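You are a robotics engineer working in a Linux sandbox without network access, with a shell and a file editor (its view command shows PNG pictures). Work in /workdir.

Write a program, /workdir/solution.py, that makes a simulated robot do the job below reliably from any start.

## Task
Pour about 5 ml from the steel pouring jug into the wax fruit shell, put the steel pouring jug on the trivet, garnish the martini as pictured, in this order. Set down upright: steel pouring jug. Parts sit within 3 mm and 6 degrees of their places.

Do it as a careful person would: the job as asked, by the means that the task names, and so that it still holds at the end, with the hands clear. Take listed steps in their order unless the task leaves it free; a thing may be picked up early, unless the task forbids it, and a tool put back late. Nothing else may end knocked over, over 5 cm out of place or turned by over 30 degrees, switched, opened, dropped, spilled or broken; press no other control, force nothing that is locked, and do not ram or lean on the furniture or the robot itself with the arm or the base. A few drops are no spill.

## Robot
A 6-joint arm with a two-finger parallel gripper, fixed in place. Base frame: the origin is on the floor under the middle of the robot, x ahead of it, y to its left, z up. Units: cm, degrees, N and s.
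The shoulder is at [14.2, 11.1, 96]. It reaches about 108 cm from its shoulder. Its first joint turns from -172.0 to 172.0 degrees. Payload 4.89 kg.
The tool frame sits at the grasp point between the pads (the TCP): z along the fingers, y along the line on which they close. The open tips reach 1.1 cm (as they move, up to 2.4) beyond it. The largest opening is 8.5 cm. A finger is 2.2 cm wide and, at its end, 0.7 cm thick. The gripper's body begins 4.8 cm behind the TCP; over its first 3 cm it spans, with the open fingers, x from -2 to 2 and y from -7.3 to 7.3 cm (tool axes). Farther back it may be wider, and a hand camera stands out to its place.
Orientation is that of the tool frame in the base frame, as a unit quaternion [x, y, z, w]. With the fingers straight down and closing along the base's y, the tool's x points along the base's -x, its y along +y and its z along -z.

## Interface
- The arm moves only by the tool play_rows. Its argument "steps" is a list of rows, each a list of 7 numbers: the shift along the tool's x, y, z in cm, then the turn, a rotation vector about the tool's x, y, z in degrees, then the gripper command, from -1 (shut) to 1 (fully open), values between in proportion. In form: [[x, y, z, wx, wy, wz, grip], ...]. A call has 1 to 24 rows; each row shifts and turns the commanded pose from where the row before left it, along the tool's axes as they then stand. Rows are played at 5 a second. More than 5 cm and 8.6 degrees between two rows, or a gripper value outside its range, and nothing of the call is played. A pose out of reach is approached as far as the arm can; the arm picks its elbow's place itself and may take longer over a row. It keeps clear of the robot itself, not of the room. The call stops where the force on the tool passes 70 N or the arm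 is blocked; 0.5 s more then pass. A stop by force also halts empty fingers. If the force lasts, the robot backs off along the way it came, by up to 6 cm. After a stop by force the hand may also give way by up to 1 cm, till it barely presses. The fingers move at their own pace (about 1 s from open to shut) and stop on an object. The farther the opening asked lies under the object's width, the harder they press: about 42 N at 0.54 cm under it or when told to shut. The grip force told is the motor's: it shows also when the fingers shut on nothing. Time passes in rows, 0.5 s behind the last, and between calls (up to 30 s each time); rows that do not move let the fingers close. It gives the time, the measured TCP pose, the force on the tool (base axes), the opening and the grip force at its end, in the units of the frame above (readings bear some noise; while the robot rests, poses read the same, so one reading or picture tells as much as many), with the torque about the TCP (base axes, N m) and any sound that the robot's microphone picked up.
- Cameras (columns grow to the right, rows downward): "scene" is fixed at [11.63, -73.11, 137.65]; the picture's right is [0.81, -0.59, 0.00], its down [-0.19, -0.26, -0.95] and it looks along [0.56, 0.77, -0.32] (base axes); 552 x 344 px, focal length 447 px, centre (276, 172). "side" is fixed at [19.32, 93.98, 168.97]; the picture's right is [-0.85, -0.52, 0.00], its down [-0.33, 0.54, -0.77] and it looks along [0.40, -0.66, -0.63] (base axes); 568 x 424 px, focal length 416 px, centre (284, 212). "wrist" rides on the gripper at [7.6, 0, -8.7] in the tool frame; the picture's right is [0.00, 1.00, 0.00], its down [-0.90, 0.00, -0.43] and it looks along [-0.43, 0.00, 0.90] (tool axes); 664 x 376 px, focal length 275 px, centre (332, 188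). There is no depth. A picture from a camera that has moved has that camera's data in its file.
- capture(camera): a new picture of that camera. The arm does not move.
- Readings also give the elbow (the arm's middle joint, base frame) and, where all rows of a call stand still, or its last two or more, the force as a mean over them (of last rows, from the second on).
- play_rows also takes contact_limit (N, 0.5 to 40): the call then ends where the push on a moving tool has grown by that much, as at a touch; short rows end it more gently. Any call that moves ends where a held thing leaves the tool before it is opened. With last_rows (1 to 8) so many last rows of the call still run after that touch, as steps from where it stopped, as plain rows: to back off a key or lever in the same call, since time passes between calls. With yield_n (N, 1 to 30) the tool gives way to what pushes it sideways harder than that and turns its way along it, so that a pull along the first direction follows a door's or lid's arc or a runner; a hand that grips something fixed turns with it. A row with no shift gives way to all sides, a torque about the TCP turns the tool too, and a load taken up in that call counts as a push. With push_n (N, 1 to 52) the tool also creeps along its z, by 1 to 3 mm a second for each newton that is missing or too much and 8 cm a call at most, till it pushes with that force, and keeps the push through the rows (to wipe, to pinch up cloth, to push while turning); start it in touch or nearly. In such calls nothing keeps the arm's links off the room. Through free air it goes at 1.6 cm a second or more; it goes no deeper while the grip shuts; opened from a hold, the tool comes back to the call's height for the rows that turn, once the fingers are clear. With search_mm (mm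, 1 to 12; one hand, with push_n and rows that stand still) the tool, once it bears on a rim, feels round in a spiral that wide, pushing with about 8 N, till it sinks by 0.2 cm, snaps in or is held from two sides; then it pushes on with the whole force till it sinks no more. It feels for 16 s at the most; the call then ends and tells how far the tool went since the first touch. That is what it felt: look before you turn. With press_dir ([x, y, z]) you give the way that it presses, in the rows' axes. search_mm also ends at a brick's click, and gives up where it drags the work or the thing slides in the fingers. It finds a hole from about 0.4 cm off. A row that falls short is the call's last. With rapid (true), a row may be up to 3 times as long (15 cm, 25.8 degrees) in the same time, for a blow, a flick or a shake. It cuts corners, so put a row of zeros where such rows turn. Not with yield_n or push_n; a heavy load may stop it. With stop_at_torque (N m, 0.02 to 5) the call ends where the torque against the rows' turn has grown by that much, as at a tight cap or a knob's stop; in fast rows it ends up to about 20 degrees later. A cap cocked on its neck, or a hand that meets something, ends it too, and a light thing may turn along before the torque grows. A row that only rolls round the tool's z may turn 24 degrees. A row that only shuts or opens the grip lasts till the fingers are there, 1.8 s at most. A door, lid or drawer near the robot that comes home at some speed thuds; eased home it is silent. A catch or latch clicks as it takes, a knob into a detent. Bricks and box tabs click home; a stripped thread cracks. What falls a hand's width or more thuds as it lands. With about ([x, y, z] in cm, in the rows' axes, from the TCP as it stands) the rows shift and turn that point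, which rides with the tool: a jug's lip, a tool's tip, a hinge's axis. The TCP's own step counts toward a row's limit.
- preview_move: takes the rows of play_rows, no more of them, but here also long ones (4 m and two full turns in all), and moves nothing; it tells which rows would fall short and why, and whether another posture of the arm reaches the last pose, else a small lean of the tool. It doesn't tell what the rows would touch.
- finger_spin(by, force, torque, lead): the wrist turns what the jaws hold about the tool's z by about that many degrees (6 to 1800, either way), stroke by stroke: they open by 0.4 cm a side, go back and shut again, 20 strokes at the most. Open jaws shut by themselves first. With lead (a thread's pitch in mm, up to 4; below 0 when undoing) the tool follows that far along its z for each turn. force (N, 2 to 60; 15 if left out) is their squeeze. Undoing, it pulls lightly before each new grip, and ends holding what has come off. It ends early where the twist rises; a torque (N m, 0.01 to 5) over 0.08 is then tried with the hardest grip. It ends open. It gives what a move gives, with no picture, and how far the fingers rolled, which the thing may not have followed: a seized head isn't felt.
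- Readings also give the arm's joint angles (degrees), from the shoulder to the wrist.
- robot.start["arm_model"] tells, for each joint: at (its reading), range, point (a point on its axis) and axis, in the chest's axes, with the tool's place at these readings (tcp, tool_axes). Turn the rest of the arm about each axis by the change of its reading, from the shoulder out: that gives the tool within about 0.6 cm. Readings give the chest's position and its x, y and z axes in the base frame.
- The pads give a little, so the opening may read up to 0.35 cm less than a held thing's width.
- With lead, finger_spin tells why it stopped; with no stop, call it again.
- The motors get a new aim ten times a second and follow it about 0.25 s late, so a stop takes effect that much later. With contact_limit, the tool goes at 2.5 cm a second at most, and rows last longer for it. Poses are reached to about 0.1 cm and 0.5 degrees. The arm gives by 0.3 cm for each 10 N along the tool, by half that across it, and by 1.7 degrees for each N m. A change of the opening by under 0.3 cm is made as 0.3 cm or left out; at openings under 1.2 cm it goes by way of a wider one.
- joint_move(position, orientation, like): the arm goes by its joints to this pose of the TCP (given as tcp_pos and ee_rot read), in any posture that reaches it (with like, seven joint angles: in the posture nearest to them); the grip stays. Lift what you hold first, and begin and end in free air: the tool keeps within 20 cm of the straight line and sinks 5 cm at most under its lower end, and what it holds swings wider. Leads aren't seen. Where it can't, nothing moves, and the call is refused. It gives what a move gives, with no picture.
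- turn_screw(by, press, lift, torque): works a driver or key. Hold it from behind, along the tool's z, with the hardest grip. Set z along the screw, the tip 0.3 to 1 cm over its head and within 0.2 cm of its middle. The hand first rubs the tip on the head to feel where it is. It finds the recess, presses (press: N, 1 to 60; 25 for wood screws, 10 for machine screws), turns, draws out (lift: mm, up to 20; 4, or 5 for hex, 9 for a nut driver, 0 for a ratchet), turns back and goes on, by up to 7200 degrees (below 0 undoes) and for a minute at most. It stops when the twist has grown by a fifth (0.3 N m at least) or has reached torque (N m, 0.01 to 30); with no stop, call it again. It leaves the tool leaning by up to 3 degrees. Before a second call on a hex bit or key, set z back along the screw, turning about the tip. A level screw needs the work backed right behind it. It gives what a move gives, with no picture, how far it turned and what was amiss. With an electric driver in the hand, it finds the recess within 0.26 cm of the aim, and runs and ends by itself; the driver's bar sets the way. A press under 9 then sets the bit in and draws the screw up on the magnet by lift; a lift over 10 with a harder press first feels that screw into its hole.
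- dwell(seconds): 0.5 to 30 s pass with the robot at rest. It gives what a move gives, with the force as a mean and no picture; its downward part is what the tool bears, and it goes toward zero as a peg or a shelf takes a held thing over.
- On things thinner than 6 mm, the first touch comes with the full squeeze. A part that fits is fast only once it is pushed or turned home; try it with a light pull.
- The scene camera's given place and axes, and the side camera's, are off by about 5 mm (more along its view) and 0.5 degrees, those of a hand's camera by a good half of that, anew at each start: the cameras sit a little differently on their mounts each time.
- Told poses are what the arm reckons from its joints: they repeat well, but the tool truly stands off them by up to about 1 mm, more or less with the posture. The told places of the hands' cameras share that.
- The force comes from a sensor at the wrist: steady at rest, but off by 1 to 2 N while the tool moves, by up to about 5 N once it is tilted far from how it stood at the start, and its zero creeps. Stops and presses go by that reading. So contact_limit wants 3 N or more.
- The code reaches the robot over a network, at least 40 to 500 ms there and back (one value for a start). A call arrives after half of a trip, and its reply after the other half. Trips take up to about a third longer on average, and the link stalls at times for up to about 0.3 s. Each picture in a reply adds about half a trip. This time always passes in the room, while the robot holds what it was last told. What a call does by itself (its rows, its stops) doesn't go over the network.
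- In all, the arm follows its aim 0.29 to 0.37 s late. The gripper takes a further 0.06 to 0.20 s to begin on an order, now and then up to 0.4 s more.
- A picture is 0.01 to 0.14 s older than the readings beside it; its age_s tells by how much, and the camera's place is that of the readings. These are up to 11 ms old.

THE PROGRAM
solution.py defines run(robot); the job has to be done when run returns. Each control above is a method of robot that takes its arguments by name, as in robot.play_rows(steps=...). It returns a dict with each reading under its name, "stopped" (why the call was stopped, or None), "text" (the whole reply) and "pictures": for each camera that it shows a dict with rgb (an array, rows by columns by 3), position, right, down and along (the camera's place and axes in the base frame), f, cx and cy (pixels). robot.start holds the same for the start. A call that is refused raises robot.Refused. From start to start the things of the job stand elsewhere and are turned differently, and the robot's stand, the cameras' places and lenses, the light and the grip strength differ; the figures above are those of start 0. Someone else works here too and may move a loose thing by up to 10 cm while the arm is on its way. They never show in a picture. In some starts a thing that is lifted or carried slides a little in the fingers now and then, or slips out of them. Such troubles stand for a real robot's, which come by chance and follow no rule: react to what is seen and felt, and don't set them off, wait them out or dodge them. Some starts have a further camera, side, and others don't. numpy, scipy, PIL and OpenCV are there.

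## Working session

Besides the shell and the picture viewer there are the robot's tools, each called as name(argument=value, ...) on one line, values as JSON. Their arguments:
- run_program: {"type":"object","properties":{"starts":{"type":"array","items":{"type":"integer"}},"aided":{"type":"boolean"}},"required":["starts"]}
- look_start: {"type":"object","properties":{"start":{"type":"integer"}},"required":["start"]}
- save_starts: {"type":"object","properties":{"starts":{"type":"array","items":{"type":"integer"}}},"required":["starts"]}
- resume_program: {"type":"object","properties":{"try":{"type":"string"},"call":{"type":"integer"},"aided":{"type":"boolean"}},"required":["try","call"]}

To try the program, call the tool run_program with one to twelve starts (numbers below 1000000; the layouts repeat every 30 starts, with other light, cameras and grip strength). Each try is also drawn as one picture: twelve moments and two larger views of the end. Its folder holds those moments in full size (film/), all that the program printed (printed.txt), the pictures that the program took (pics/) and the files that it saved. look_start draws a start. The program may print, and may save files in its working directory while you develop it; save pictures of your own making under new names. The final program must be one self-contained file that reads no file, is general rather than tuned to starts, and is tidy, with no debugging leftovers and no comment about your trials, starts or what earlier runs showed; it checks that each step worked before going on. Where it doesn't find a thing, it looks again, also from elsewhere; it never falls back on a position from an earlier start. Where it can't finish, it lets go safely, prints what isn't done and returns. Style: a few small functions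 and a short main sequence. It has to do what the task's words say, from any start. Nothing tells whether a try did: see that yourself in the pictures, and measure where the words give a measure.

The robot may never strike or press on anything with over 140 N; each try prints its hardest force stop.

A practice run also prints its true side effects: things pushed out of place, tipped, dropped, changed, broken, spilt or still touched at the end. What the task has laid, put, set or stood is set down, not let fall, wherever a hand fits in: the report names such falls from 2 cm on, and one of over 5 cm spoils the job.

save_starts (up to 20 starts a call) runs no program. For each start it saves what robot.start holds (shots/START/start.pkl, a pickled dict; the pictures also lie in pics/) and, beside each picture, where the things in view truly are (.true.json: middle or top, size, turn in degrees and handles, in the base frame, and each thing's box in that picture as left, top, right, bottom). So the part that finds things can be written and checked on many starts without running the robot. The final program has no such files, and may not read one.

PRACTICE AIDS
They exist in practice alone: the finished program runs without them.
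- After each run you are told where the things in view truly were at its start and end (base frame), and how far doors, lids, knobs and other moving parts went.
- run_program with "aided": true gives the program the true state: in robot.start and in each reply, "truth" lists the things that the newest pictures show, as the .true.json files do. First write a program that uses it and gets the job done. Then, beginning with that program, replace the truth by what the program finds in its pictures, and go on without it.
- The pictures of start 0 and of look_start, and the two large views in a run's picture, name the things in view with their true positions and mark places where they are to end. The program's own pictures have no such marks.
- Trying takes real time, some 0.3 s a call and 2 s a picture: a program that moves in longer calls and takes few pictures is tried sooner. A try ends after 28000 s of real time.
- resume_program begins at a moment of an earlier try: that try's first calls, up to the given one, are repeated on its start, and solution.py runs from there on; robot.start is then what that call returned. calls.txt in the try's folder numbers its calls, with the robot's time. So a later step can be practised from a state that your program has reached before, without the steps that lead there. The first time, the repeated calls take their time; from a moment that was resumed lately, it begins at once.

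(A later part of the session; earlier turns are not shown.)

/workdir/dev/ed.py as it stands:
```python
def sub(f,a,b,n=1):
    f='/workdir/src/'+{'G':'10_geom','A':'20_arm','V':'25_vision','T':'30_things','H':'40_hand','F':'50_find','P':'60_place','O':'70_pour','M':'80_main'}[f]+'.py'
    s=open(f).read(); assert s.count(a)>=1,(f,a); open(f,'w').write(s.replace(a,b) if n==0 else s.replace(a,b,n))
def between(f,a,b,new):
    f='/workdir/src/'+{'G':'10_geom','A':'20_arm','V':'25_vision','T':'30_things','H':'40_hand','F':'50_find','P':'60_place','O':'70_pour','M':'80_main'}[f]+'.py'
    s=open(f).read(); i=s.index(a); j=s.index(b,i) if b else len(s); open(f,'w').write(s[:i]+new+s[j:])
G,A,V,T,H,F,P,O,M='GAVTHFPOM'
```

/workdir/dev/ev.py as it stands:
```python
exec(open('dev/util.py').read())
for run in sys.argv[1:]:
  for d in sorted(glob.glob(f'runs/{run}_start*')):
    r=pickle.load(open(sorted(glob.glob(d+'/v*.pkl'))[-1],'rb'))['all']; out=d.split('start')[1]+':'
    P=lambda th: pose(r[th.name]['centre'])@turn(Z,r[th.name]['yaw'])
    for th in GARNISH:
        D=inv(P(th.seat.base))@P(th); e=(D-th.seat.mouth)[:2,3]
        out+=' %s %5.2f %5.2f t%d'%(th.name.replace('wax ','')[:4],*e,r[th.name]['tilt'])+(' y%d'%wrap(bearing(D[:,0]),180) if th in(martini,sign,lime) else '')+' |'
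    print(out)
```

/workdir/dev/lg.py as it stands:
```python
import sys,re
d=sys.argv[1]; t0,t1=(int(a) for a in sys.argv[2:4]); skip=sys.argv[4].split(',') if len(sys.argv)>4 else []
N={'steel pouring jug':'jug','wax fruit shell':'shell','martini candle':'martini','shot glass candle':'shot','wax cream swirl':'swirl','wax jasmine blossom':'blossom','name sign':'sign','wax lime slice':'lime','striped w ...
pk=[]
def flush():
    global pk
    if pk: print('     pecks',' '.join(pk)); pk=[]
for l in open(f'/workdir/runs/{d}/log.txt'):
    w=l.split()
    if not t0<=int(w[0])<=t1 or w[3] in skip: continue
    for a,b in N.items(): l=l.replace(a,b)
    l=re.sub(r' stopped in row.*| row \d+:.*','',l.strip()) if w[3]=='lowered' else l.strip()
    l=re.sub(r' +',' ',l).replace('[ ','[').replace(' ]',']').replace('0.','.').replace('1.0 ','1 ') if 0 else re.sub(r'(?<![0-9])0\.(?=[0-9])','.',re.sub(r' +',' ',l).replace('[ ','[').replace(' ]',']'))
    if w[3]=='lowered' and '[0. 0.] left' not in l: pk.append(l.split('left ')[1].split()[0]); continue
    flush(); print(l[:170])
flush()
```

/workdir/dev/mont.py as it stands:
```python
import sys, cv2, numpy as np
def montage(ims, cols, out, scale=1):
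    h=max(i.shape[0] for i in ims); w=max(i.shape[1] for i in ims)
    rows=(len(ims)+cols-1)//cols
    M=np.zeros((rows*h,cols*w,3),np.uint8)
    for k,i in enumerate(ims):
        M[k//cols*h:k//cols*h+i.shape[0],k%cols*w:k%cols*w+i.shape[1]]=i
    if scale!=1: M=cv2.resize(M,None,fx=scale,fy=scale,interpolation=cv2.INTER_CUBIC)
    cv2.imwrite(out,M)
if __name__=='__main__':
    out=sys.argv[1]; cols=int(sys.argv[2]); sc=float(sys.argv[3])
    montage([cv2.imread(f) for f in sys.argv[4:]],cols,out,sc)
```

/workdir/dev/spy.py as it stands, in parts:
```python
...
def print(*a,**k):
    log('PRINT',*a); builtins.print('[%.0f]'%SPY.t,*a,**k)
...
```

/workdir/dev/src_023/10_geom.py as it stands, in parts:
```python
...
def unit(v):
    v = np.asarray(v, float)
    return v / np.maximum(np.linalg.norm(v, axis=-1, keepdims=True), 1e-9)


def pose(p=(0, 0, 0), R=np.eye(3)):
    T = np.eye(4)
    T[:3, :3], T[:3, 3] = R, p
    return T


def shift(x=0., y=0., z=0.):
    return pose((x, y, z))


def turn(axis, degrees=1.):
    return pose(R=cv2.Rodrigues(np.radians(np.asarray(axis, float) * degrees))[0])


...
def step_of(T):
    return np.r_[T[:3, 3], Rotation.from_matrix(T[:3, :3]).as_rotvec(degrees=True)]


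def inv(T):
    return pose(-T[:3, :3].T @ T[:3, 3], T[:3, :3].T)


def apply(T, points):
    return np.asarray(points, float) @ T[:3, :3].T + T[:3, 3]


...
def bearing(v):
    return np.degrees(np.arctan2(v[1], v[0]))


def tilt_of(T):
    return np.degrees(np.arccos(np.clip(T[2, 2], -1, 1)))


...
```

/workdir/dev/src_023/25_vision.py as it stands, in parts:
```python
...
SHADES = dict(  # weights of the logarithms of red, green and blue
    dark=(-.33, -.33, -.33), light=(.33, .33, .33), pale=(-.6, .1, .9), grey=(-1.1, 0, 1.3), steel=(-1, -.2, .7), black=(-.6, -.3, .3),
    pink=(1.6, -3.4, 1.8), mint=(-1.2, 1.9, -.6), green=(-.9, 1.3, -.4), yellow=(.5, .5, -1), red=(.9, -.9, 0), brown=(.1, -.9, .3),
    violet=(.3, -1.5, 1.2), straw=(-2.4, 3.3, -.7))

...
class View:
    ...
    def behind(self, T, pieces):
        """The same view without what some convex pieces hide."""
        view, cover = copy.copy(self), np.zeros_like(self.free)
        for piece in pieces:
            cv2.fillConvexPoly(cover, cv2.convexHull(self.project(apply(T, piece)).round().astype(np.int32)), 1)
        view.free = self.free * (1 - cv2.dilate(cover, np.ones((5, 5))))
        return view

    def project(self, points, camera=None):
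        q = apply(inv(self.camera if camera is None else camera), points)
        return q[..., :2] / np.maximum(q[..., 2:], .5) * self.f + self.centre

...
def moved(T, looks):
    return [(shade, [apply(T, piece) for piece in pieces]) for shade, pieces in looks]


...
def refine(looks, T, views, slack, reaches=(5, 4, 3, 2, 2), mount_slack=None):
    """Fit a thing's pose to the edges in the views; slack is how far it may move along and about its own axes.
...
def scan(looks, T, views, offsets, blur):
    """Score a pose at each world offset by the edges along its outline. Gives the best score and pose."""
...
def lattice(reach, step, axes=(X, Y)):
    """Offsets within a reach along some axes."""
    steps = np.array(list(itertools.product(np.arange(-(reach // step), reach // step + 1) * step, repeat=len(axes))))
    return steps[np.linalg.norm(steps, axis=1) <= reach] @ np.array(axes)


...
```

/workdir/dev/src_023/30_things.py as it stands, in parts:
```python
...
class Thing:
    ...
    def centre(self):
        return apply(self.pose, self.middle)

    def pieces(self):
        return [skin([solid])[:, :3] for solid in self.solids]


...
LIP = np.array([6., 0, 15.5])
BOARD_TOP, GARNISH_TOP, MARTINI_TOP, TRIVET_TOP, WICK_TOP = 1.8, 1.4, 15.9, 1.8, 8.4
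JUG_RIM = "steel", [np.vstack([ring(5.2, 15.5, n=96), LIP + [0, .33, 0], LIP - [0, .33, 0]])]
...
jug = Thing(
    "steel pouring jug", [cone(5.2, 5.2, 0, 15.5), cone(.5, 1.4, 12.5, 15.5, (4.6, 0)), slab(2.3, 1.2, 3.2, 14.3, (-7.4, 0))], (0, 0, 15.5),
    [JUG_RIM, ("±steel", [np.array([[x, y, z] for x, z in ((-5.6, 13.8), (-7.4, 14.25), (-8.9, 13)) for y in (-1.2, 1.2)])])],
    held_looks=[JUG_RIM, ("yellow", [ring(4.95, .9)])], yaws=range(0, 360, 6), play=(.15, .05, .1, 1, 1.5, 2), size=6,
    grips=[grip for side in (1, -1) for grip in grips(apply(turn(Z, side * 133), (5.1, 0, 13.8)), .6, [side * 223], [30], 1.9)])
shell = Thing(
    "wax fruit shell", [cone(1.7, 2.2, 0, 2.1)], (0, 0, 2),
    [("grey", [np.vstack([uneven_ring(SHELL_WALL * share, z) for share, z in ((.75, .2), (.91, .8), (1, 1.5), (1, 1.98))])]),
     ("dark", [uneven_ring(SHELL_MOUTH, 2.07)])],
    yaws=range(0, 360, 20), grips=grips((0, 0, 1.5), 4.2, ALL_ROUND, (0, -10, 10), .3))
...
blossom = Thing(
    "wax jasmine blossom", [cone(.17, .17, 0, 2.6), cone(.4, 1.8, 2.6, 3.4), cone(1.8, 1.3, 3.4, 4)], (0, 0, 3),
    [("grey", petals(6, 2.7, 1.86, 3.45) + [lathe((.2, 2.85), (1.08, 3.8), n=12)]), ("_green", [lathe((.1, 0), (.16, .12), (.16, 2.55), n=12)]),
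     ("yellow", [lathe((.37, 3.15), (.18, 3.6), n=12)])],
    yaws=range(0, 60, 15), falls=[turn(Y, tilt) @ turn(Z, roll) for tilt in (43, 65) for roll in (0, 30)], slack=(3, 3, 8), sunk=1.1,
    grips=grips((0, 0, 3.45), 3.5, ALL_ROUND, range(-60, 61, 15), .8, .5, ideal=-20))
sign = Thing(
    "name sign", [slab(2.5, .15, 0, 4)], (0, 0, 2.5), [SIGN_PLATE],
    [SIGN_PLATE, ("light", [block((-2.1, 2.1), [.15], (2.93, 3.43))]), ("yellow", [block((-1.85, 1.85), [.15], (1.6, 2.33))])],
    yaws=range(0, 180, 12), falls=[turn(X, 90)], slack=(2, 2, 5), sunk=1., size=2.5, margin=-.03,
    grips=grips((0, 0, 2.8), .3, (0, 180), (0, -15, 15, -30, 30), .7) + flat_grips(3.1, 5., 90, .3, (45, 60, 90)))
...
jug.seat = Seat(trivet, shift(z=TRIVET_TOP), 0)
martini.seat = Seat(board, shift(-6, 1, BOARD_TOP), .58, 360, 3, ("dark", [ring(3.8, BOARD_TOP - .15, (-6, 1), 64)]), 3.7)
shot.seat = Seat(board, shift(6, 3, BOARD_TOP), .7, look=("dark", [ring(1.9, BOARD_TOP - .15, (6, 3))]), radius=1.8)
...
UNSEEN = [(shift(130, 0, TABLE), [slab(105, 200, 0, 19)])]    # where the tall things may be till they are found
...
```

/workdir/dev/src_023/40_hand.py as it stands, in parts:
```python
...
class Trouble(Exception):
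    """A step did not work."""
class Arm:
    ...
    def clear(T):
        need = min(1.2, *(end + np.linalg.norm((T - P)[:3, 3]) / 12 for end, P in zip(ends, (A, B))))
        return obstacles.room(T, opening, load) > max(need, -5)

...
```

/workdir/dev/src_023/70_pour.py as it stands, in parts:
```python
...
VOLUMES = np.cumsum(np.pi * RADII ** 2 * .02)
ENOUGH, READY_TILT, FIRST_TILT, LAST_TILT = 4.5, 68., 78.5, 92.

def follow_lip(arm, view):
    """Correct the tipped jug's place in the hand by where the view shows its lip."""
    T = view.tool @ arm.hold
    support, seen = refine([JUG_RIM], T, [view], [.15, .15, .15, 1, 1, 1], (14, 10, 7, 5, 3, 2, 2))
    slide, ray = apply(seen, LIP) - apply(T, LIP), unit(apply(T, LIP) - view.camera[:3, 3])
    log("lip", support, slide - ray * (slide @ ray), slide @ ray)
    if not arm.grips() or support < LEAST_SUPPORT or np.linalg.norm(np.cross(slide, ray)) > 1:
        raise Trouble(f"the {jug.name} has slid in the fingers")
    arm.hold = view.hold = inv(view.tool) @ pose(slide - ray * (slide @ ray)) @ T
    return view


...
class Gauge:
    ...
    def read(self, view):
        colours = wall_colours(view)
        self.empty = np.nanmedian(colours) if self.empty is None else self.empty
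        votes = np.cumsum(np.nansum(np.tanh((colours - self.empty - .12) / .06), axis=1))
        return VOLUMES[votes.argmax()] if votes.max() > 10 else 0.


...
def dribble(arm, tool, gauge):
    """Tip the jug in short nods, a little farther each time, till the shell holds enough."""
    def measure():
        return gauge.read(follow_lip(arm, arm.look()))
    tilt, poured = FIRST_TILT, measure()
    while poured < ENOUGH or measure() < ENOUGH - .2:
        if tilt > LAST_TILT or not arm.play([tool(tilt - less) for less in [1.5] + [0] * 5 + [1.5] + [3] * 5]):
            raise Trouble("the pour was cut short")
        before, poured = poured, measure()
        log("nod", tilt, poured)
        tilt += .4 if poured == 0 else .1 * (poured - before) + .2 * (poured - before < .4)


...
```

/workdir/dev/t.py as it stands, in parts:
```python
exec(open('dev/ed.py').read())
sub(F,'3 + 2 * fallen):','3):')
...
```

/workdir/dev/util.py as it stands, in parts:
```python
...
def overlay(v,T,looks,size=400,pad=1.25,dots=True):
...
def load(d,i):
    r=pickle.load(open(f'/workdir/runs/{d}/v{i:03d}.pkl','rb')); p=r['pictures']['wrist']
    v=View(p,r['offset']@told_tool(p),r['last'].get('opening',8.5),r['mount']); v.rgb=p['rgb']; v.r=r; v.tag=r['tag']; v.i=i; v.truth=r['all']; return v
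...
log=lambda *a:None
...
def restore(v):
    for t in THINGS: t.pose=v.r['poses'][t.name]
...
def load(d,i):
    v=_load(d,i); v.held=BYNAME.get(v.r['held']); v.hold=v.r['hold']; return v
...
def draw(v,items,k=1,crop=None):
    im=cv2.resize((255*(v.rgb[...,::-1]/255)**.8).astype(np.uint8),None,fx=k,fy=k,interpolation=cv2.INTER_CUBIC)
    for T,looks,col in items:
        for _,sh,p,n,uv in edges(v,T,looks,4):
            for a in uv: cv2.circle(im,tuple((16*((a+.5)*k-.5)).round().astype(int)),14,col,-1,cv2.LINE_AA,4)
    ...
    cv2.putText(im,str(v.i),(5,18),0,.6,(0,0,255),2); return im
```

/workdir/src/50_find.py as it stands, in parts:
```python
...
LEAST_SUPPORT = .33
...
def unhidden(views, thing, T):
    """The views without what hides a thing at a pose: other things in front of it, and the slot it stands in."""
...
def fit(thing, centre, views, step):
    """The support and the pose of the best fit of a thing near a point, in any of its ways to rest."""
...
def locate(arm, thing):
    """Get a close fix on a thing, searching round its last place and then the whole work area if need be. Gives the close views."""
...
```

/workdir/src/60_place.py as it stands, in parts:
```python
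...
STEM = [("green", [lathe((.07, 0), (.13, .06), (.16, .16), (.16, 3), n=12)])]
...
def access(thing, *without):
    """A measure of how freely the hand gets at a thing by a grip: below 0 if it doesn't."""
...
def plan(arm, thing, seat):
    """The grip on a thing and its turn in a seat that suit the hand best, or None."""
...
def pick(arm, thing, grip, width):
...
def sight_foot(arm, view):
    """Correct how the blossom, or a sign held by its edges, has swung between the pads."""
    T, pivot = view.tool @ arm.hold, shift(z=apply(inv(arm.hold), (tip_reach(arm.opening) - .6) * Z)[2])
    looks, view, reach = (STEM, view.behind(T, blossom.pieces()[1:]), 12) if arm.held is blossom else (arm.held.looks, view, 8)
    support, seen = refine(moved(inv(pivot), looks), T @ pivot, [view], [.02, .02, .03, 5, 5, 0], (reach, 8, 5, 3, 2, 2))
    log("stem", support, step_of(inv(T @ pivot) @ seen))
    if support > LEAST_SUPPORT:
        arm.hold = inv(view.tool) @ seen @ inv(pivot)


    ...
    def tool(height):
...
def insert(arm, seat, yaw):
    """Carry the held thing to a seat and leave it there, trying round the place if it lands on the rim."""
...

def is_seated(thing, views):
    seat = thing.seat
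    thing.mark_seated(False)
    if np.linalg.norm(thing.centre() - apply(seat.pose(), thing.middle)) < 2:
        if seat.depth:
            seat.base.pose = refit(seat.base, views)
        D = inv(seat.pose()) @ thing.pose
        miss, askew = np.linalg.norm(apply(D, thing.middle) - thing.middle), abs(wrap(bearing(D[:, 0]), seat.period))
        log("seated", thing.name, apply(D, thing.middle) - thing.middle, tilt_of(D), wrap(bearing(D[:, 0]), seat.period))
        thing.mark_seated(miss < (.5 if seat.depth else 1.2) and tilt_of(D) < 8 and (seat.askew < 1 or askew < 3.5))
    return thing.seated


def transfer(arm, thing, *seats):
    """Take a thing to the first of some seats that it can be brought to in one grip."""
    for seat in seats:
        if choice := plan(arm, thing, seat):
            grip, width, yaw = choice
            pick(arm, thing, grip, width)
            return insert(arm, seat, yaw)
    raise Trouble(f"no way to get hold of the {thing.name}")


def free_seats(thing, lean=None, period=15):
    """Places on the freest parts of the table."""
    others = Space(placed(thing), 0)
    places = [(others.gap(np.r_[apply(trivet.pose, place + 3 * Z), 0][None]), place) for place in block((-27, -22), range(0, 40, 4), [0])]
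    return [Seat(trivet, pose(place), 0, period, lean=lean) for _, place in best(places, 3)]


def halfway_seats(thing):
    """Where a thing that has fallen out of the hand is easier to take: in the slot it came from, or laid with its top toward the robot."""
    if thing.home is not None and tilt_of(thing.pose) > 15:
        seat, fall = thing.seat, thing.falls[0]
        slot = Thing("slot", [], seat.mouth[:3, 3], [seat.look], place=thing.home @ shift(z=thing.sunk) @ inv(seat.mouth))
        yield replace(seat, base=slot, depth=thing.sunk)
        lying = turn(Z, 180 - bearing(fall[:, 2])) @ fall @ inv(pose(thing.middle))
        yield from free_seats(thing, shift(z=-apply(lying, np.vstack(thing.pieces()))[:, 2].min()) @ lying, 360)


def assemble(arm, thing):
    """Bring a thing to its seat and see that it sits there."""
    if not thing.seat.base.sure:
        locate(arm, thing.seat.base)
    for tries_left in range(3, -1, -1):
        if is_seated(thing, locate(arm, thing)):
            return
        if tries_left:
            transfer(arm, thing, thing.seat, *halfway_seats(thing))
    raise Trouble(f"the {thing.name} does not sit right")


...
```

```bash
cd /workdir; cat > /tmp/a.py <<'E'
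exec(open('dev/util.py').read())
SHADES['blue']=(-1,0,1)
R=JUG_RIM[1]; sl=[.15,.15,.15,1,1,1]; L=[('blue',R)]
def f(T,v):
    c=v.camera; g=scan(L,T,[v],lattice(1.,.08,(c[:3,0],c[:3,1])),2)[1]
    return refine(L,g,[v],sl,(4,3,2,2))
ims=[]
for s in (34,36,41,42,46,48,49,51,53,55,58,59):
    d=f'023_start{s}'; ids=[int(l.split()[1][1:]) for l in open(f'runs/{d}/log.txt') if l.split()[3]=='lip']
    v=load(d,ids[-3]); restore(v); T=v.tool@v.hold; s0,S=f(T,v); ray=unit(apply(T,LIP)-v.camera[:3,3]); e=apply(S,LIP)-apply(T,LIP); e-=ray*(e@ray)
    fw=unit(T[:3,2]*[1,1,0]); B=np.array([fw,np.cross(Z,fw),Z]); side=np.sign(B[1]@T[:3,0])
    t=np.array(v.truth[shell.name]['centre'])+[0,0,1.05]
    print(s,'%.2f'%s0,side,(B@e*[1,side,1]).round(2),'lip from true mouth',(B@(apply(T,LIP)-t)*[1,side,1]).round(2))
    if s in (34,41,48,59):
        im=draw(v,[(T,[JUG_RIM],(0,0,255)),(S,L,(0,255,0))],2); u=(v.project(apply(T,LIP))*2).astype(int); x=np.clip(u[0]-330,0,1328-660); ims.append(im[u[1]-180:u[1]+220,x:x+660])
montage(ims,2,'dev/m.png')
E
OMP_NUM_THREADS=1 python /tmp/a.py
```

```text
34 0.50 1.0 [ 0.01  0.19 -0.05] lip from true mouth [-0.31  0.59  0.98]
36 0.59 1.0 [-0.07  0.21  0.01] lip from true mouth [-0.03  0.59  0.95]
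41 0.54 1.0 [-0.05  0.25 -0.02] lip from true mouth [-0.11  0.76  0.97]
42 0.57 1.0 [ 0.2  -0.07 -0.16] lip from true mouth [-0.09  0.65  0.89]
46 0.45 1.0 [ 0.21 -0.   -0.2 ] lip from true mouth [-0.08  0.73  0.84]
48 0.48 1.0 [-0.15  0.47 -0.02] lip from true mouth [-0.31  0.73  0.91]
49 0.56 1.0 [-0.06  0.21 -0.  ] lip from true mouth [-0.22  0.83  0.97]
51 0.58 1.0 [-0.05  0.18 -0.  ] lip from true mouth [-0.13  0.63  0.94]
53 0.50 1.0 [ 0.    0.13 -0.03] lip from true mouth [-0.13  0.74  0.98]
55 0.60 -1.0 [-0.01  0.05  0.  ] lip from true mouth [-0.12  1.37  0.98]
58 0.48 1.0 [-0.04  0.14 -0.  ] lip from true mouth [-0.32  0.64  0.88]
59 0.56 1.0 [-0.03  0.27 -0.04] lip from true mouth [-0.19  0.79  0.94]
```

View /workdir/dev/m.png

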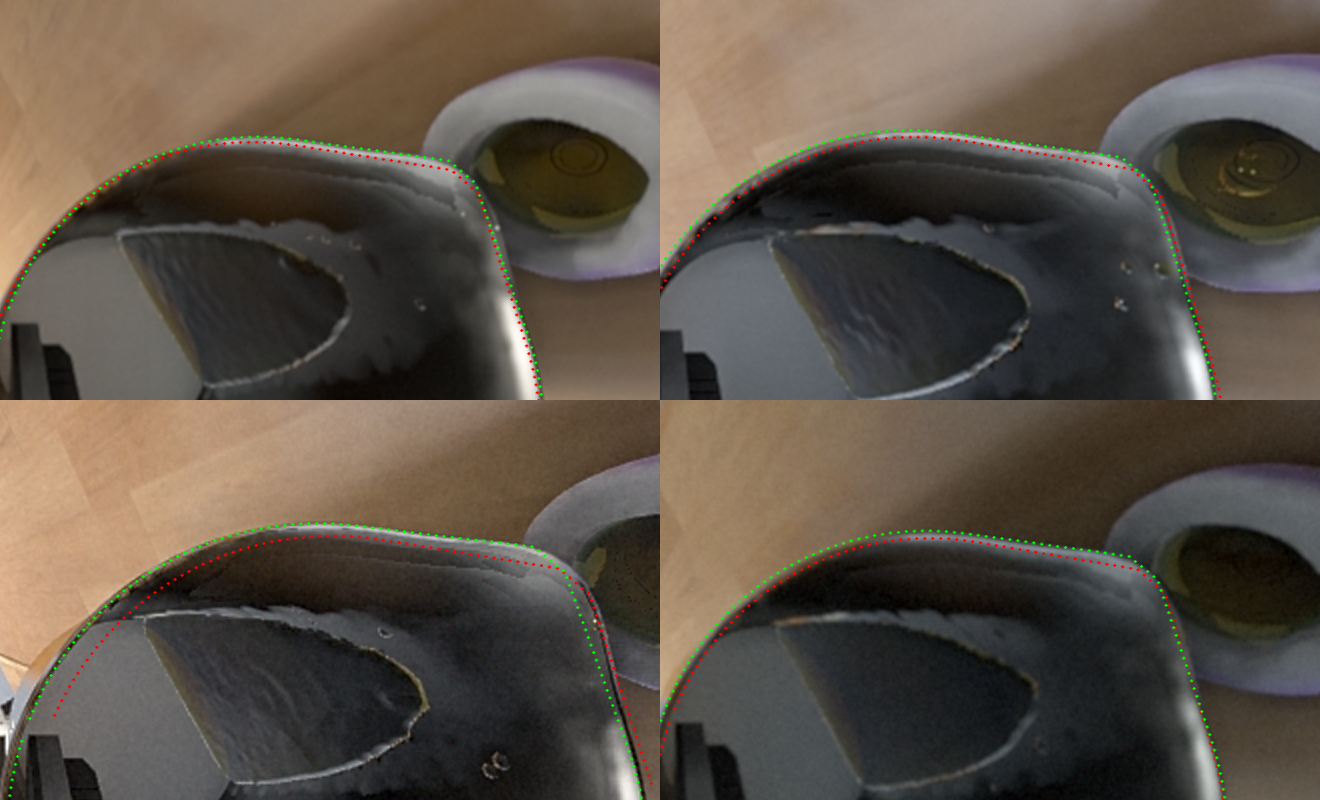

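```bash
cd /workdir; cat > /tmp/a.py <<'E'
exec(open('dev/util.py').read())
d='023_start55'; ids=[int(l.split()[1][1:]) for l in open(f'runs/{d}/log.txt') if l.split()[3]=='lip']
ims=[]
for i in (ids[1],ids[-6],ids[-3],ids[-1]):
    v=load(d,i); restore(v); T=v.tool@v.hold; print(shell.pose[:3,3],v.truth[shell.name]['centre'],apply(T,LIP),T[:3,:3].T.round(2).tolist(),v.truth[jug.name])
    ims.append(draw(v,[(T,[JUG_RIM],(0,0,255)),(shell.pose,shell.looks,(0,255,0))],1))
montage(ims,2,'dev/m.png')
E
OMP_NUM_THREADS=1 python /tmp/a.py; python dev/lg.py 023_start55 127 200
```

```text
[57.324  9.317 90.   ] [57.1, 9.2, 91.1] [58.42   9.377 94.217] [[0.24, 0.31, -0.92], [-0.94, -0.17, -0.3], [-0.25, 0.93, 0.25]] {'name': 'steel pouring jug', 'centre': [58.3, -0.6, 99.6], 'size': [14.8, 10.4, 15.5], 'yaw': 53.0, 'tilt': 75, 'foot_top_z': [89.2, 110.1], 'handles': [[56.0, -0.9, 106.8]]}
[57.324  9.317 90.   ] [57.1, 9.2, 91.1] [58.439  9.38  93.137] [[0.25, 0.23, -0.94], [-0.93, -0.2, -0.3], [-0.25, 0.95, 0.17]] {'name': 'steel pouring jug', 'centre': [58.2, -0.1, 99.4], 'size': [14.8, 10.4, 15.5], 'yaw': 45.0, 'tilt': 79, 'foot_top_z': [89.4, 109.3], 'handles': [[55.7, 0.2, 106.5]]}
[57.324  9.317 90.   ] [57.1, 9.2, 91.1] [58.46   9.435 93.126] [[0.26, 0.23, -0.94], [-0.93, -0.2, -0.31], [-0.25, 0.95, 0.16]] {'name': 'steel pouring jug', 'centre': [58.1, 0.0, 99.4], 'size': [14.8, 10.4, 15.5], 'yaw': 44.0, 'tilt': 80, 'foot_top_z': [89.5, 109.3], 'handles': [[55.6, 0.3, 106.5]]}
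[57.324  9.317 90.   ] [57.1, 9.2, 91.1] [58.445  9.424 93.073] [[0.26, 0.23, -0.94], [-0.93, -0.2, -0.31], [-0.26, 0.95, 0.16]] {'name': 'steel pouring jug', 'centre': [58.1, 0.0, 99.4], 'size': [14.8, 10.4, 15.5], 'yaw': 44.0, 'tilt': 80, 'foot_top_z': [89.4, 109.3], 'handles': [[55.6, 0.3, 106.5]]}
127 v25 c51 calibrated .55 [-.35 -.22 -.1 -.01 -.53 -.29]
127 v25 c51 STEP pour
138 v28 c57 inspect trivet .93 [.15 .06 -0.] .00
146 v31 c63 inspect shell .87 [.05 .2 -0.] .00
155 v34 c69 inspect jug .61 [.21 -.01 0.] .00
170 v37 c77 refit jug .65 [.03 -.1 0. 0. -0. .03] 3
176 v37 c79 gripped jug [-.01 -.01 .05 .05 -.2 .18] .63 38.60 [-.3 0. .4]
177 v37 c80 lifted .63 38.70 [-.4 -.1 -4.]
178 v38 c81 hold jug .57 [.03 .18 .05 -.47 -.59 -.09]
196 v39 c86 hold jug .81 [-.1 .08 -.12 -.41 .57 1.07]
```

View /workdir/dev/m.png

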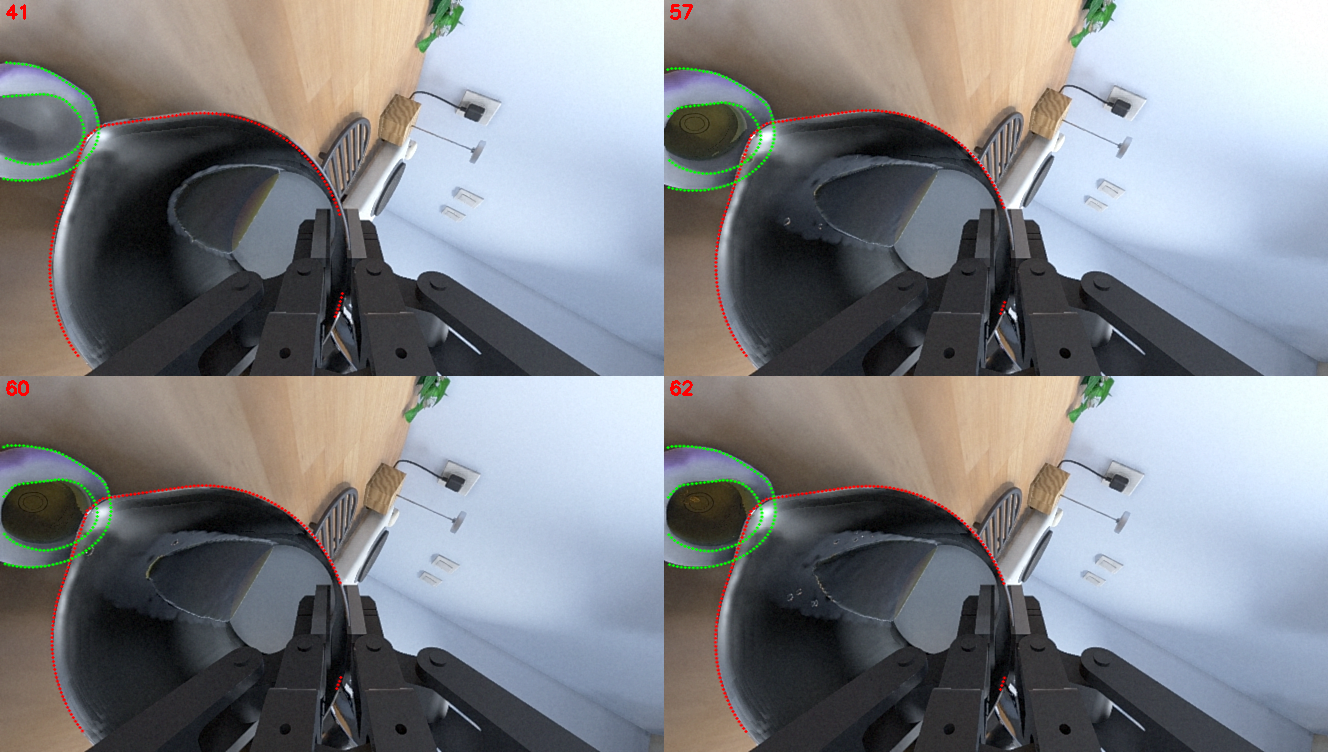

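```bash
cd /workdir; cat > /tmp/a.py <<'E'
exec(open('dev/util.py').read())
for th in (blossom,sign):
  for d in sorted(glob.glob('runs/02[013]_start*')):
    L=[l for l in open(d+'/log.txt') if ' seated '+th.name in l]
    if not L: continue
    out=d[5:].replace('start','')
    for l in L:
        i=int(l.split()[1][1:]); V=[load(d[5:],k) for k in (i-2,i-1,i)]; v=V[-1]; restore(v); t=v.truth[th.name]
        out+=' | true %d seen %s'%(t['tilt'],l.split()[-2])
        s,T=fit(th,th.centre(),V,.34); 
        for sl in (3,6,12):
            s2,T2=refine(th.looks,T,list(unhidden(V,th,T)),[.4,.4,.1,sl,sl,8],(4,3,2,2)); out+=' %.1f(%.2f)'%(tilt_of(T2),s2)
    if th is blossom or t['tilt']>0: print(out,flush=True)
E
OMP_NUM_THREADS=1 python /tmp/a.py
```

```text
021_1 | true 0 seen 1.07 0.2(0.65) 0.3(0.65) 0.3(0.65)
021_10 | true 3 seen 3.21 3.9(0.65) 3.8(0.65) 3.8(0.64)
021_13 | true 0 seen 0.56 2.4(0.52) 2.6(0.51) 2.6(0.51)
021_17 | true 4 seen 3.98 3.7(0.68) 3.7(0.67) 3.7(0.67)
021_20 | true 0 seen 2.10 0.3(0.77) 0.4(0.77) 0.4(0.78)
021_22 | true 3 seen 3.22 3.0(0.37) 3.0(0.37) 3.0(0.37)
021_24 | true 0 seen 0.20 0.6(0.40) 0.6(0.41) 0.6(0.39)
021_27 | true 0 seen 0.49 1.3(0.65) 1.3(0.65) 1.3(0.64)
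021_3 | true 4 seen 3.10 3.3(0.71) 3.3(0.71) 3.3(0.71)
021_4 | true 6 seen 7.07 5.7(0.56) 5.6(0.56) 5.6(0.56)
021_7 | true 4 seen 3.91 3.8(0.55) 3.8(0.54) 3.8(0.54)
021_8 | true 3 seen 2.09 1.8(0.60) 1.8(0.62) 1.8(0.60)
023_34 | true 0 seen 0.49 1.3(0.52) 1.3(0.53) 1.3(0.53)
023_36 | true 0 seen 0.84 1.2(0.61) 1.2(0.61) 1.2(0.61)
023_41 | true 4 seen 3.17 3.2(0.63) 3.2(0.63) 3.2(0.63)
023_42 | true 4 seen 3.58 3.3(0.54) 3.3(0.54) 3.3(0.55)
023_46 | true 0 seen 0.35 0.4(0.72) 0.4(0.72) 0.4(0.73)
023_48 | true 0 seen 1.47 1.7(0.55) 1.7(0.55) 1.7(0.56)
023_49 | true 0 seen 1.84 0.2(0.54) 0.3(0.54) 0.3(0.54)
023_51 | true 0 seen 1.07 1.1(0.40) 1.1(0.40) 1.2(0.40)
023_53 | true 5 seen 5.37 5.0(0.60) 5.0(0.59) 5.0(0.60)
023_55 | true 0 seen 1.47 0.6(0.66) 0.5(0.67) 0.5(0.68)
023_58 | true 5 seen 7.15 4.0(0.66) 4.0(0.66) 4.0(0.65)
023_59 | true 6 seen 5.22 4.5(0.42) 4.6(0.42) 4.6(0.42)
021_20 | true 12 seen 0.15 0.8(0.40) 0.8(0.40) 0.7(0.40)
023_42 | true 5 seen 2.98 2.8(0.57) 2.9(0.55) 3.1(0.55)
```

```bash
cd /workdir; python dev/ev.py 021 | grep '^20:'; python dev/lg.py 021_start20 0 2000 | grep -n "seated" ; for n in "martini candle" "shot glass" "cream swirl" "name sign" "wax straw" "lime slice" "fruit shell" "pouring jug"; do echo -n "$n: "; cat runs/023_start*/log.txt | grep " seated .*$n" | awk '{printf "%s ", $(NF-1)}'; echo; done; python dev/lg.py 023_start59 477 600 steered,note
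```

```text
20: mart -0.10  0.20 t0 y-3 | shot  0.02 -0.03 t0 | crea  0.00  0.00 t0 | jasm  0.03  0.06 t0 | name  0.10  0.04 t12 y0 | stri -0.02  0.05 t0 | lime -0.03  0.04 t0 y2 | frui  0.15 -0.02 t0 |
81:293 v70 c150 seated jug [0. -.07 0.] .00 -1.80
98:376 v84 c193 seated martini [.1 .02 0.] .00 10.11
111:434 v96 c228 seated martini [.03 .09 0.] .00 -.77
124:501 v110 c269 seated shot [-.07 .01 -0.] .18 -7.40
137:557 v123 c303 seated swirl [-.16 .11 -0.] .18 .76
152:620 v137 c342 seated blossom [.1 .01 -0.] 2.10 .38
174:713 v153 c398 seated sign [.43 .41 -0.] .15 -7.54
188:771 v168 c437 seated straw [.04 .04 -0.] .49 -6.63
206:844 v184 c487 seated lime [.03 .02 -0.] 2.12 -.97
219:902 v198 c526 seated shell [-.39 -.15 -0.] .00 -155.44
230:949 v209 c558 seated shell [.1 -.02 0.] .00 3.44
martini candle: 0.00 0.00 0.00 0.00 0.00 0.00 0.00 0.00 0.00 0.00 0.00 0.00 0.00 0.00 0.00 0.00 
shot glass: 0.14 0.19 0.35 0.01 0.15 0.37 0.31 0.23 0.39 0.44 0.13 
cream swirl: 0.15 0.22 0.33 0.04 0.19 0.33 0.19 0.24 0.44 0.43 0.18 
name sign: 1.75 5.31 2.36 2.98 1.64 1.86 0.27 0.47 6.99 2.22 3.02 3.67 
wax straw: 0.42 0.20 0.18 0.50 0.21 0.24 0.30 0.07 0.06 0.63 0.65 0.37 
lime slice: 0.64 0.07 0.61 0.41 0.58 0.95 0.24 1.10 0.84 0.10 0.47 0.26 
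fruit shell: 0.00 0.00 0.00 0.00 0.00 0.00 0.00 0.00 0.00 0.00 0.00 0.00 
pouring jug: 0.00 0.00 0.00 0.00 0.00 0.00 0.00 0.00 0.00 0.00 0.00 0.00 
477 v116 c280 inspect martini .56 [.04 -.08 -.04] .00
477 v116 c280 refit board .44 [.22 -.03 -0. -0. 0. -.29] 3
477 v116 c280 seated martini [.03 .12 0.] .00 .87
477 v116 c280 STEP assemble shot
484 v119 c286 inspect shot .30 [.08 -.06 -0.] .13
489 v122 c292 sweep shot [.54 55.09 58.48 95.9] [.54 55.08 58.48 95.9]
496 v125 c298 inspect shot .45 [-.12 0. 0.] .17
496 v125 c298 plan shot .21 [-0. -0. -5.7 -0. 0. -75.] [4.2 240.]
503 v128 c305 refit shot .50 [.05 .02 -0. -.02 .05 0.] 3
507 v128 c307 gripped shot [-.04 .03 .01 -.06 -.01 -.05] 4.24 24.70 [.1 -.4 1.1]
509 v128 c308 lifted 4.24 25.20 [.4 -.8 -1.2]
511 v129 c310 STOP stopped in row 9: the held thing left the tool; the commanded pose is now the measured one None 3.64 .10
511 v129 c310 PRINT the arm was held up on its way
519 v132 c318 inspect shot .12 [4.17 -2.27 .75] 86.68
526 v135 c324 sweep shot [.56 62.06 49.75 92.31] [.56 62.08 49.76 92.31]
534 v138 c330 inspect shot .49 [.14 .08 -.54] 86.56
534 v138 c330 plan shot 6.47 [1.01 -.27 -4.94 -98.38 12.95 135.41] [4.2 45.]
542 v140 c335 refit shot .57 [-.09 -.12 .03 -1.75 -.63 0.] 2
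546 v140 c337 gripped shot [.01 -.06 -.06 .05 -.12 -.27] 4.24 25.50 [.6 -1.4 0.]
548 v140 c338 lifted 4.24 25.50 [.3 -1. -1.9]
558 v142 c343 refit board .00 [-.08 .44 0. 0. 0. 0.] 1
558 v142 c343 PRINT the board is not where it was
595 v146 c358 inspect board .50 [-.01 -.05 -0.] .00
600 v149 c364 inspect shot .60 [.22 .37 -.96] 88.95
600 v149 c364 PRINT no way to get hold of the shot
600 v149 c364 STEP assemble swirl
```

```bash
cd /workdir; python dev/lg.py 021_start20 620 715 steered,note; cat > /tmp/a.py <<'E'
exec(open('dev/util.py').read())
ims=[]
for d,i in (('021_start20',153),('023_start53',None)):
    i=i or [int(l.split()[1][1:]) for l in open(f'runs/{d}/log.txt') if 'seated name sign' in l][-1]
    V=[load(d,k) for k in (i-2,i-1,i)]; v=V[-1]; restore(v); print(v.truth[sign.name])
    s,T=fit(sign,sign.centre(),V,.36); print(s,step_of(inv(sign.seat.pose())@T), tilt_of(T))
    ims+=[overlay(w,T,sign.looks,400,2.2) for w in V]
montage(ims,3,'dev/m.png')
E
OMP_NUM_THREADS=1 python /tmp/a.py; grep -H "seated name sign" runs/023_start*/log.txt | cut -c6-
```

```text
620 v137 c342 inspect blossom .57 [.02 -.12 0.] 2.10
620 v137 c342 refit board .68 [-.05 .04 0. 0. -0. 0.] 3
620 v137 c342 seated blossom [.1 .01 -0.] 2.10 .38
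620 v137 c342 STEP assemble sign
632 v140 c348 inspect sign .70 [-.06 -.08 -0.] .57
632 v140 c348 plan sign 1.52 [-.84 0. -4.26 0. 30. 0.] [.3 0.]
641 v143 c355 refit sign .77 [.04 .04 -0. -.25 .01 .2] 3
645 v143 c357 gripped sign [.01 -.04 -.04 -.25 -.1 -.09] .26 17.50 [-1.2 -.3 .2]
647 v143 c358 lifted .26 16.80 [-.8 -.8 -.7]
662 v146 c366 refit board .70 [.02 .1 0. 0. -0. 0.] 2
668 v147 c369 sounded sign -.00 .30 [-.03 -.06 0.]
674 v147 c373 lowered sign [0. 0.] left .87 [.02 .01] [.6 0. .7]
681 v148 c377 sounded sign .07 .27 [.03 0. -0.]
688 v148 c381 lowered sign [0. 0.] left .48 [-.02 .02] [1.1 .1 .3]
695 v149 c385 sounded sign .14 .41 [.02 -.04 0.]
     pecks .08
713 v153 c398 inspect sign .41 [.32 .24 -.08] .15
713 v153 c398 refit board .43 [-.03 -.04 -0. 0. 0. 0.] 3
713 v153 c398 seated sign [.43 .41 -0.] .15 -7.54
713 v153 c398 STEP assemble straw
{'name': 'name sign', 'centre': [64.0, 17.2, 93.3], 'size': [5.0, 0.3, 4.0], 'yaw': 158.0, 'tilt': 12, 'foot_top_z': [90.8, 95.7]}
0.39781896464526656 [  0.413   0.384   0.     -1.158  -0.284 172.176] 0.791633272472842
{'name': 'name sign', 'centre': [41.1, 41.1, 92.8], 'size': [5.0, 0.3, 4.0], 'yaw': -12.0, 'tilt': 0, 'foot_top_z': [90.8, 94.8]}
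0.7237314498537525 [ 0.097  0.176 -0.001  6.97   0.476  0.247] 6.986625143176161
023_start34/log.txt: 806 v162 c434 seated name sign [-0.09  0.24 -0.  ] 1.75 -5.06
023_start36/log.txt: 637 v149 c380 seated name sign [ 0.05 -0.2  -0.01] 5.31 0.67
023_start41/log.txt: 683 v162 c420 seated name sign [ 0.15  0.14 -0.  ] 2.36 0.05
023_start42/log.txt: 790 v179 c495 seated name sign [-0.02  0.23 -0.  ] 2.98 3.20
023_start46/log.txt: 661 v160 c408 seated name sign [-0.07 -0.   -0.  ] 1.64 -0.90
023_start48/log.txt: 661 v148 c389 seated name sign [-0.06  0.2  -0.  ] 1.86 -5.32
023_start49/log.txt: 749 v143 c374 seated name sign [ 0.13 -0.05 -0.  ] 0.27 1.23
023_start51/log.txt: 625 v130 c336 seated name sign [-0.02 -0.04 -0.  ] 0.47 0.54
023_start53/log.txt: 687 v150 c390 seated name sign [-0.02 -0.18 -0.02] 6.99 0.21
023_start55/log.txt: 756 v148 c399 seated name sign [-0.06 -0.04 -0.  ] 2.22 -0.72
023_start58/log.txt: 718 v158 c421 seated name sign [-0.08 -0.09 -0.  ] 3.02 -0.95
023_start59/log.txt: 802 v199 c502 seated name sign [ 0.05 -0.1  -0.01] 3.67 2.92
```

View /workdir/dev/m.png

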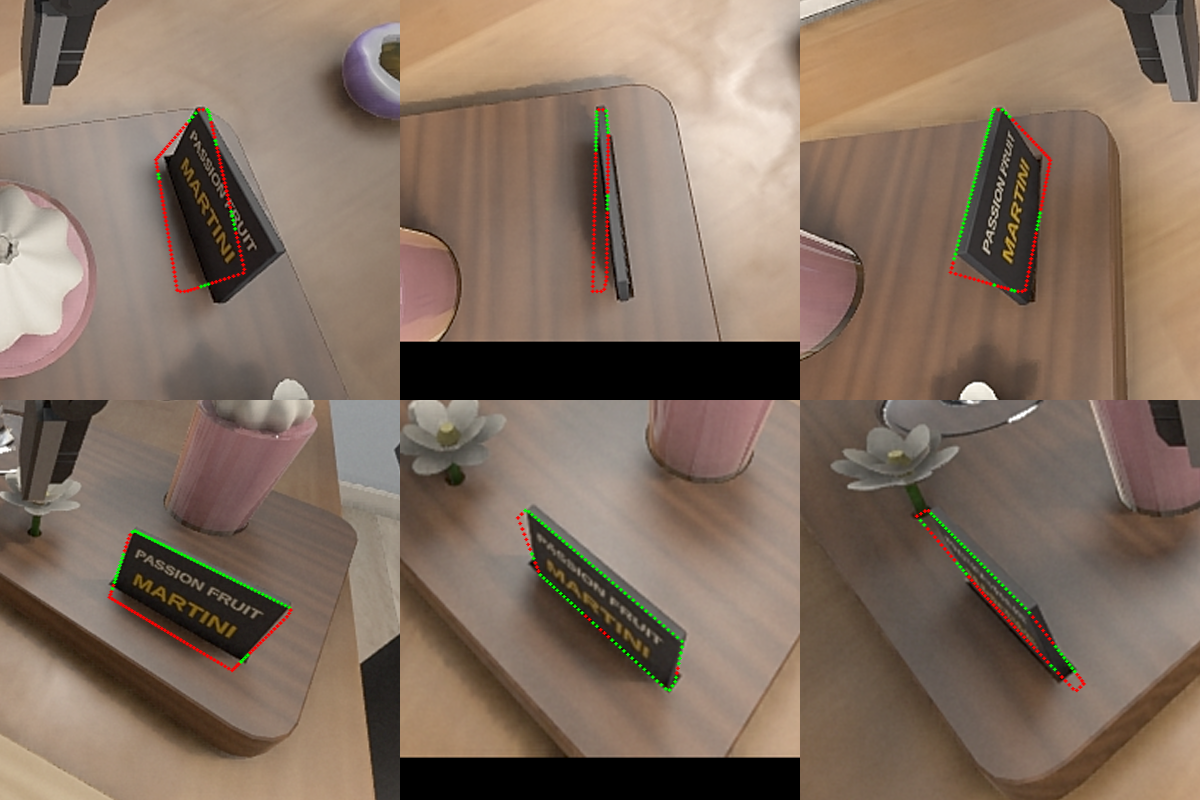

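```bash
cd /workdir; cat > /tmp/e.py <<'E'
exec(open('dev/ed.py').read())
sub(T,"shift(-6, 1, BOARD_TOP)","shift(-6, 1.2, BOARD_TOP)")
sub(T,"(-6, 1), 64)","(-6, 1.2), 64)")
sub(V,"violet=(.3, -1.5, 1.2),","blue=(-1, 0, 1), violet=(.3, -1.5, 1.2),")
sub(O,"""    T = view.tool @ arm.hold
    support, seen = refine([JUG_RIM], T, [view], [.15, .15, .15, 1, 1, 1], (14, 10, 7, 5, 3, 2, 2))
""","""    T, looks = view.tool @ arm.hold, [("blue", JUG_RIM[1])]
    guess = scan(looks, T, [view], lattice(1.1, .08, view.camera[:3, :2].T), 2)[1]
    support, seen = refine(looks, guess, [view], [.15, .15, .15, 1, 1, 1], (4, 3, 2, 2))
""")
sub(O,"support < LEAST_SUPPORT or np.linalg.norm(np.cross(slide, ray)) > 1:","support < LEAST_SUPPORT * .85 or np.linalg.norm(np.cross(slide, ray)) > 1:")
sub(O,"tilt, poured = FIRST_TILT, measure()","tilt, step, poured = FIRST_TILT, .4, measure()")
sub(O,"""        tilt += .4 if poured == 0 else .1 * (poured - before) + .2 * (poured - before < .4)
""","""        step = .055 if poured - before > .25 else min(2 * step, .2 if poured else .4)
        tilt += step
""")
sub(O,"4.5, 68.","4.6, 68.")
sub(P,"""    looks, view, reach = (STEM, view.behind(T, blossom.pieces()[1:]), 12) if arm.held is blossom else (arm.held.looks, view, 8)
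    support, seen = refine(moved(inv(pivot), looks), T @ pivot, [view], [.02, .02, .03, 5, 5, 0], (reach, 8, 5, 3, 2, 2))
""","""    looks, slack, reach = arm.held.looks, [.02, .02, .03, 5, 5, 0], 8
    if arm.held is blossom:
        looks, slack, reach, view = STEM, [.05, .05, .1, 2, 2, 0], 12, view.behind(T, blossom.pieces()[1:])
    support, seen = refine(moved(inv(pivot), looks), T @ pivot, [view], slack, (reach, 8, 5, 3, 2, 2))
""")
sub(P,"def is_seated(thing, views):","def is_seated(thing, views, most_tilt):")
sub(P,"tilt_of(D) < 8 and","tilt_of(D) < most_tilt and")
between(P,"def halfway_seats(thing):",None,'''def ways_on(thing):
    """The seats to take a thing to next, best first. A fallen one may first be stood on the table (the squat swirl rights itself there),
    go back into the slot it came from, or be laid with its top toward the robot."""
    seat, fallen = thing.seat, tilt_of(thing.pose) > 15
    if fallen and thing in (shot, swirl):
        yield from free_seats(thing, pose(Z * 1.6 * np.sin(np.radians(tilt_of(thing.pose))), thing.pose[:3, :3]) if thing is swirl else None)
    yield seat
    if fallen and thing.home is not None:
        slot = Thing("slot", [], seat.mouth[:3, 3], [seat.look], place=thing.home @ shift(z=thing.sunk) @ inv(seat.mouth))
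        yield replace(seat, base=slot, depth=thing.sunk)
    if fallen and thing is not swirl:
        lying = turn(Z, 180 - bearing(thing.falls[0][:, 2])) @ thing.falls[0] @ inv(pose(thing.middle))
        yield from free_seats(thing, shift(z=-apply(lying, np.vstack(thing.pieces()))[:, 2].min()) @ lying, 360)


def assemble(arm, thing):
    """Bring a thing to its seat and see that it sits there."""
    if not thing.seat.base.sure:
        locate(arm, thing.seat.base)
    for tries_left in range(4, -1, -1):
        if is_seated(thing, locate(arm, thing), 4.3 if thing is blossom and tries_left > 1 else 8):
            return
        if tries_left:
            transfer(arm, thing)
    raise Trouble(f"the {thing.name} does not sit right")


def stand_up(arm, thing):
    """Stand a thing up if it has fallen over."""
    if tilt_of(thing.pose) > 15 and locate(arm, thing) and tilt_of(thing.pose) > 15:
        transfer(arm, thing)
''')
between(P,"def transfer(arm, thing, *seats):","def free_seats","")
sub(P,"def assemble(arm, thing):",'''def transfer(arm, thing):
    """Take a thing to the best seat that it can be brought to in one grip."""
    for seat in ways_on(thing):
        if choice := plan(arm, thing, seat):
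            grip, width, yaw = choice
            pick(arm, thing, grip, width)
            return insert(arm, seat, yaw)
    raise Trouble(f"no way to get hold of the {thing.name}")


def assemble(arm, thing):''')
E
python /tmp/e.py; cat > /tmp/a.py <<'E'
exec(open('dev/util.py').read())
UNSEEN.clear()
class A_: pass
ims=[]
for d,i,th in [('023_start59',138,shot),('023_start59',149,shot)]:
    V=[load(d,k) for k in (i-2,i-1,i)]; v=V[-1]; restore(v); t=v.truth[th.name]
    s,T=fit(th,np.array(t['centre']),V,.36); th.pose=T
    print(d,th.name,t['centre'],t['tilt'],t['foot_top_z'],'%.2f'%s,th.centre().round(2),T[:3,2].round(2),T[:3,1].round(2))
    r=access(th); print([(round(c,1),round(r(T@g,w),2)) for c,g,w in th.grips if r(T@g,w)>0])
    a=A_(); a.aim=v.tool
    print('  ',[plan(a,th,s) is not None for s in ways_on(th)])
    ims.append(draw(V[0],[(T,th.side_looks,(0,0,255))]));ims.append(draw(V[2],[(T,th.side_looks,(0,0,255))]))
montage(ims,2,'dev/m.png')
E
OMP_NUM_THREADS=1 python /tmp/a.py
```

```text
023_start59 shot glass candle [62.0, 49.6, 92.1] 86 [88.8, 95.3] 0.48 [62.15 49.86 92.09] [0.6  0.8  0.06] [-0.8   0.6   0.01]
[(1.8, np.float64(1.9)), (2.0, np.float64(3.15))]
   [True, True, True, True, True, True, True]
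023_start59 shot glass candle [62.3, 49.9, 92.0] 86 [88.7, 95.3] 0.58 [62.4  50.18 91.92] [0.59 0.81 0.02] [-0.81  0.59  0.  ]
[]
   [False, False, False, False, False, False, False]
```

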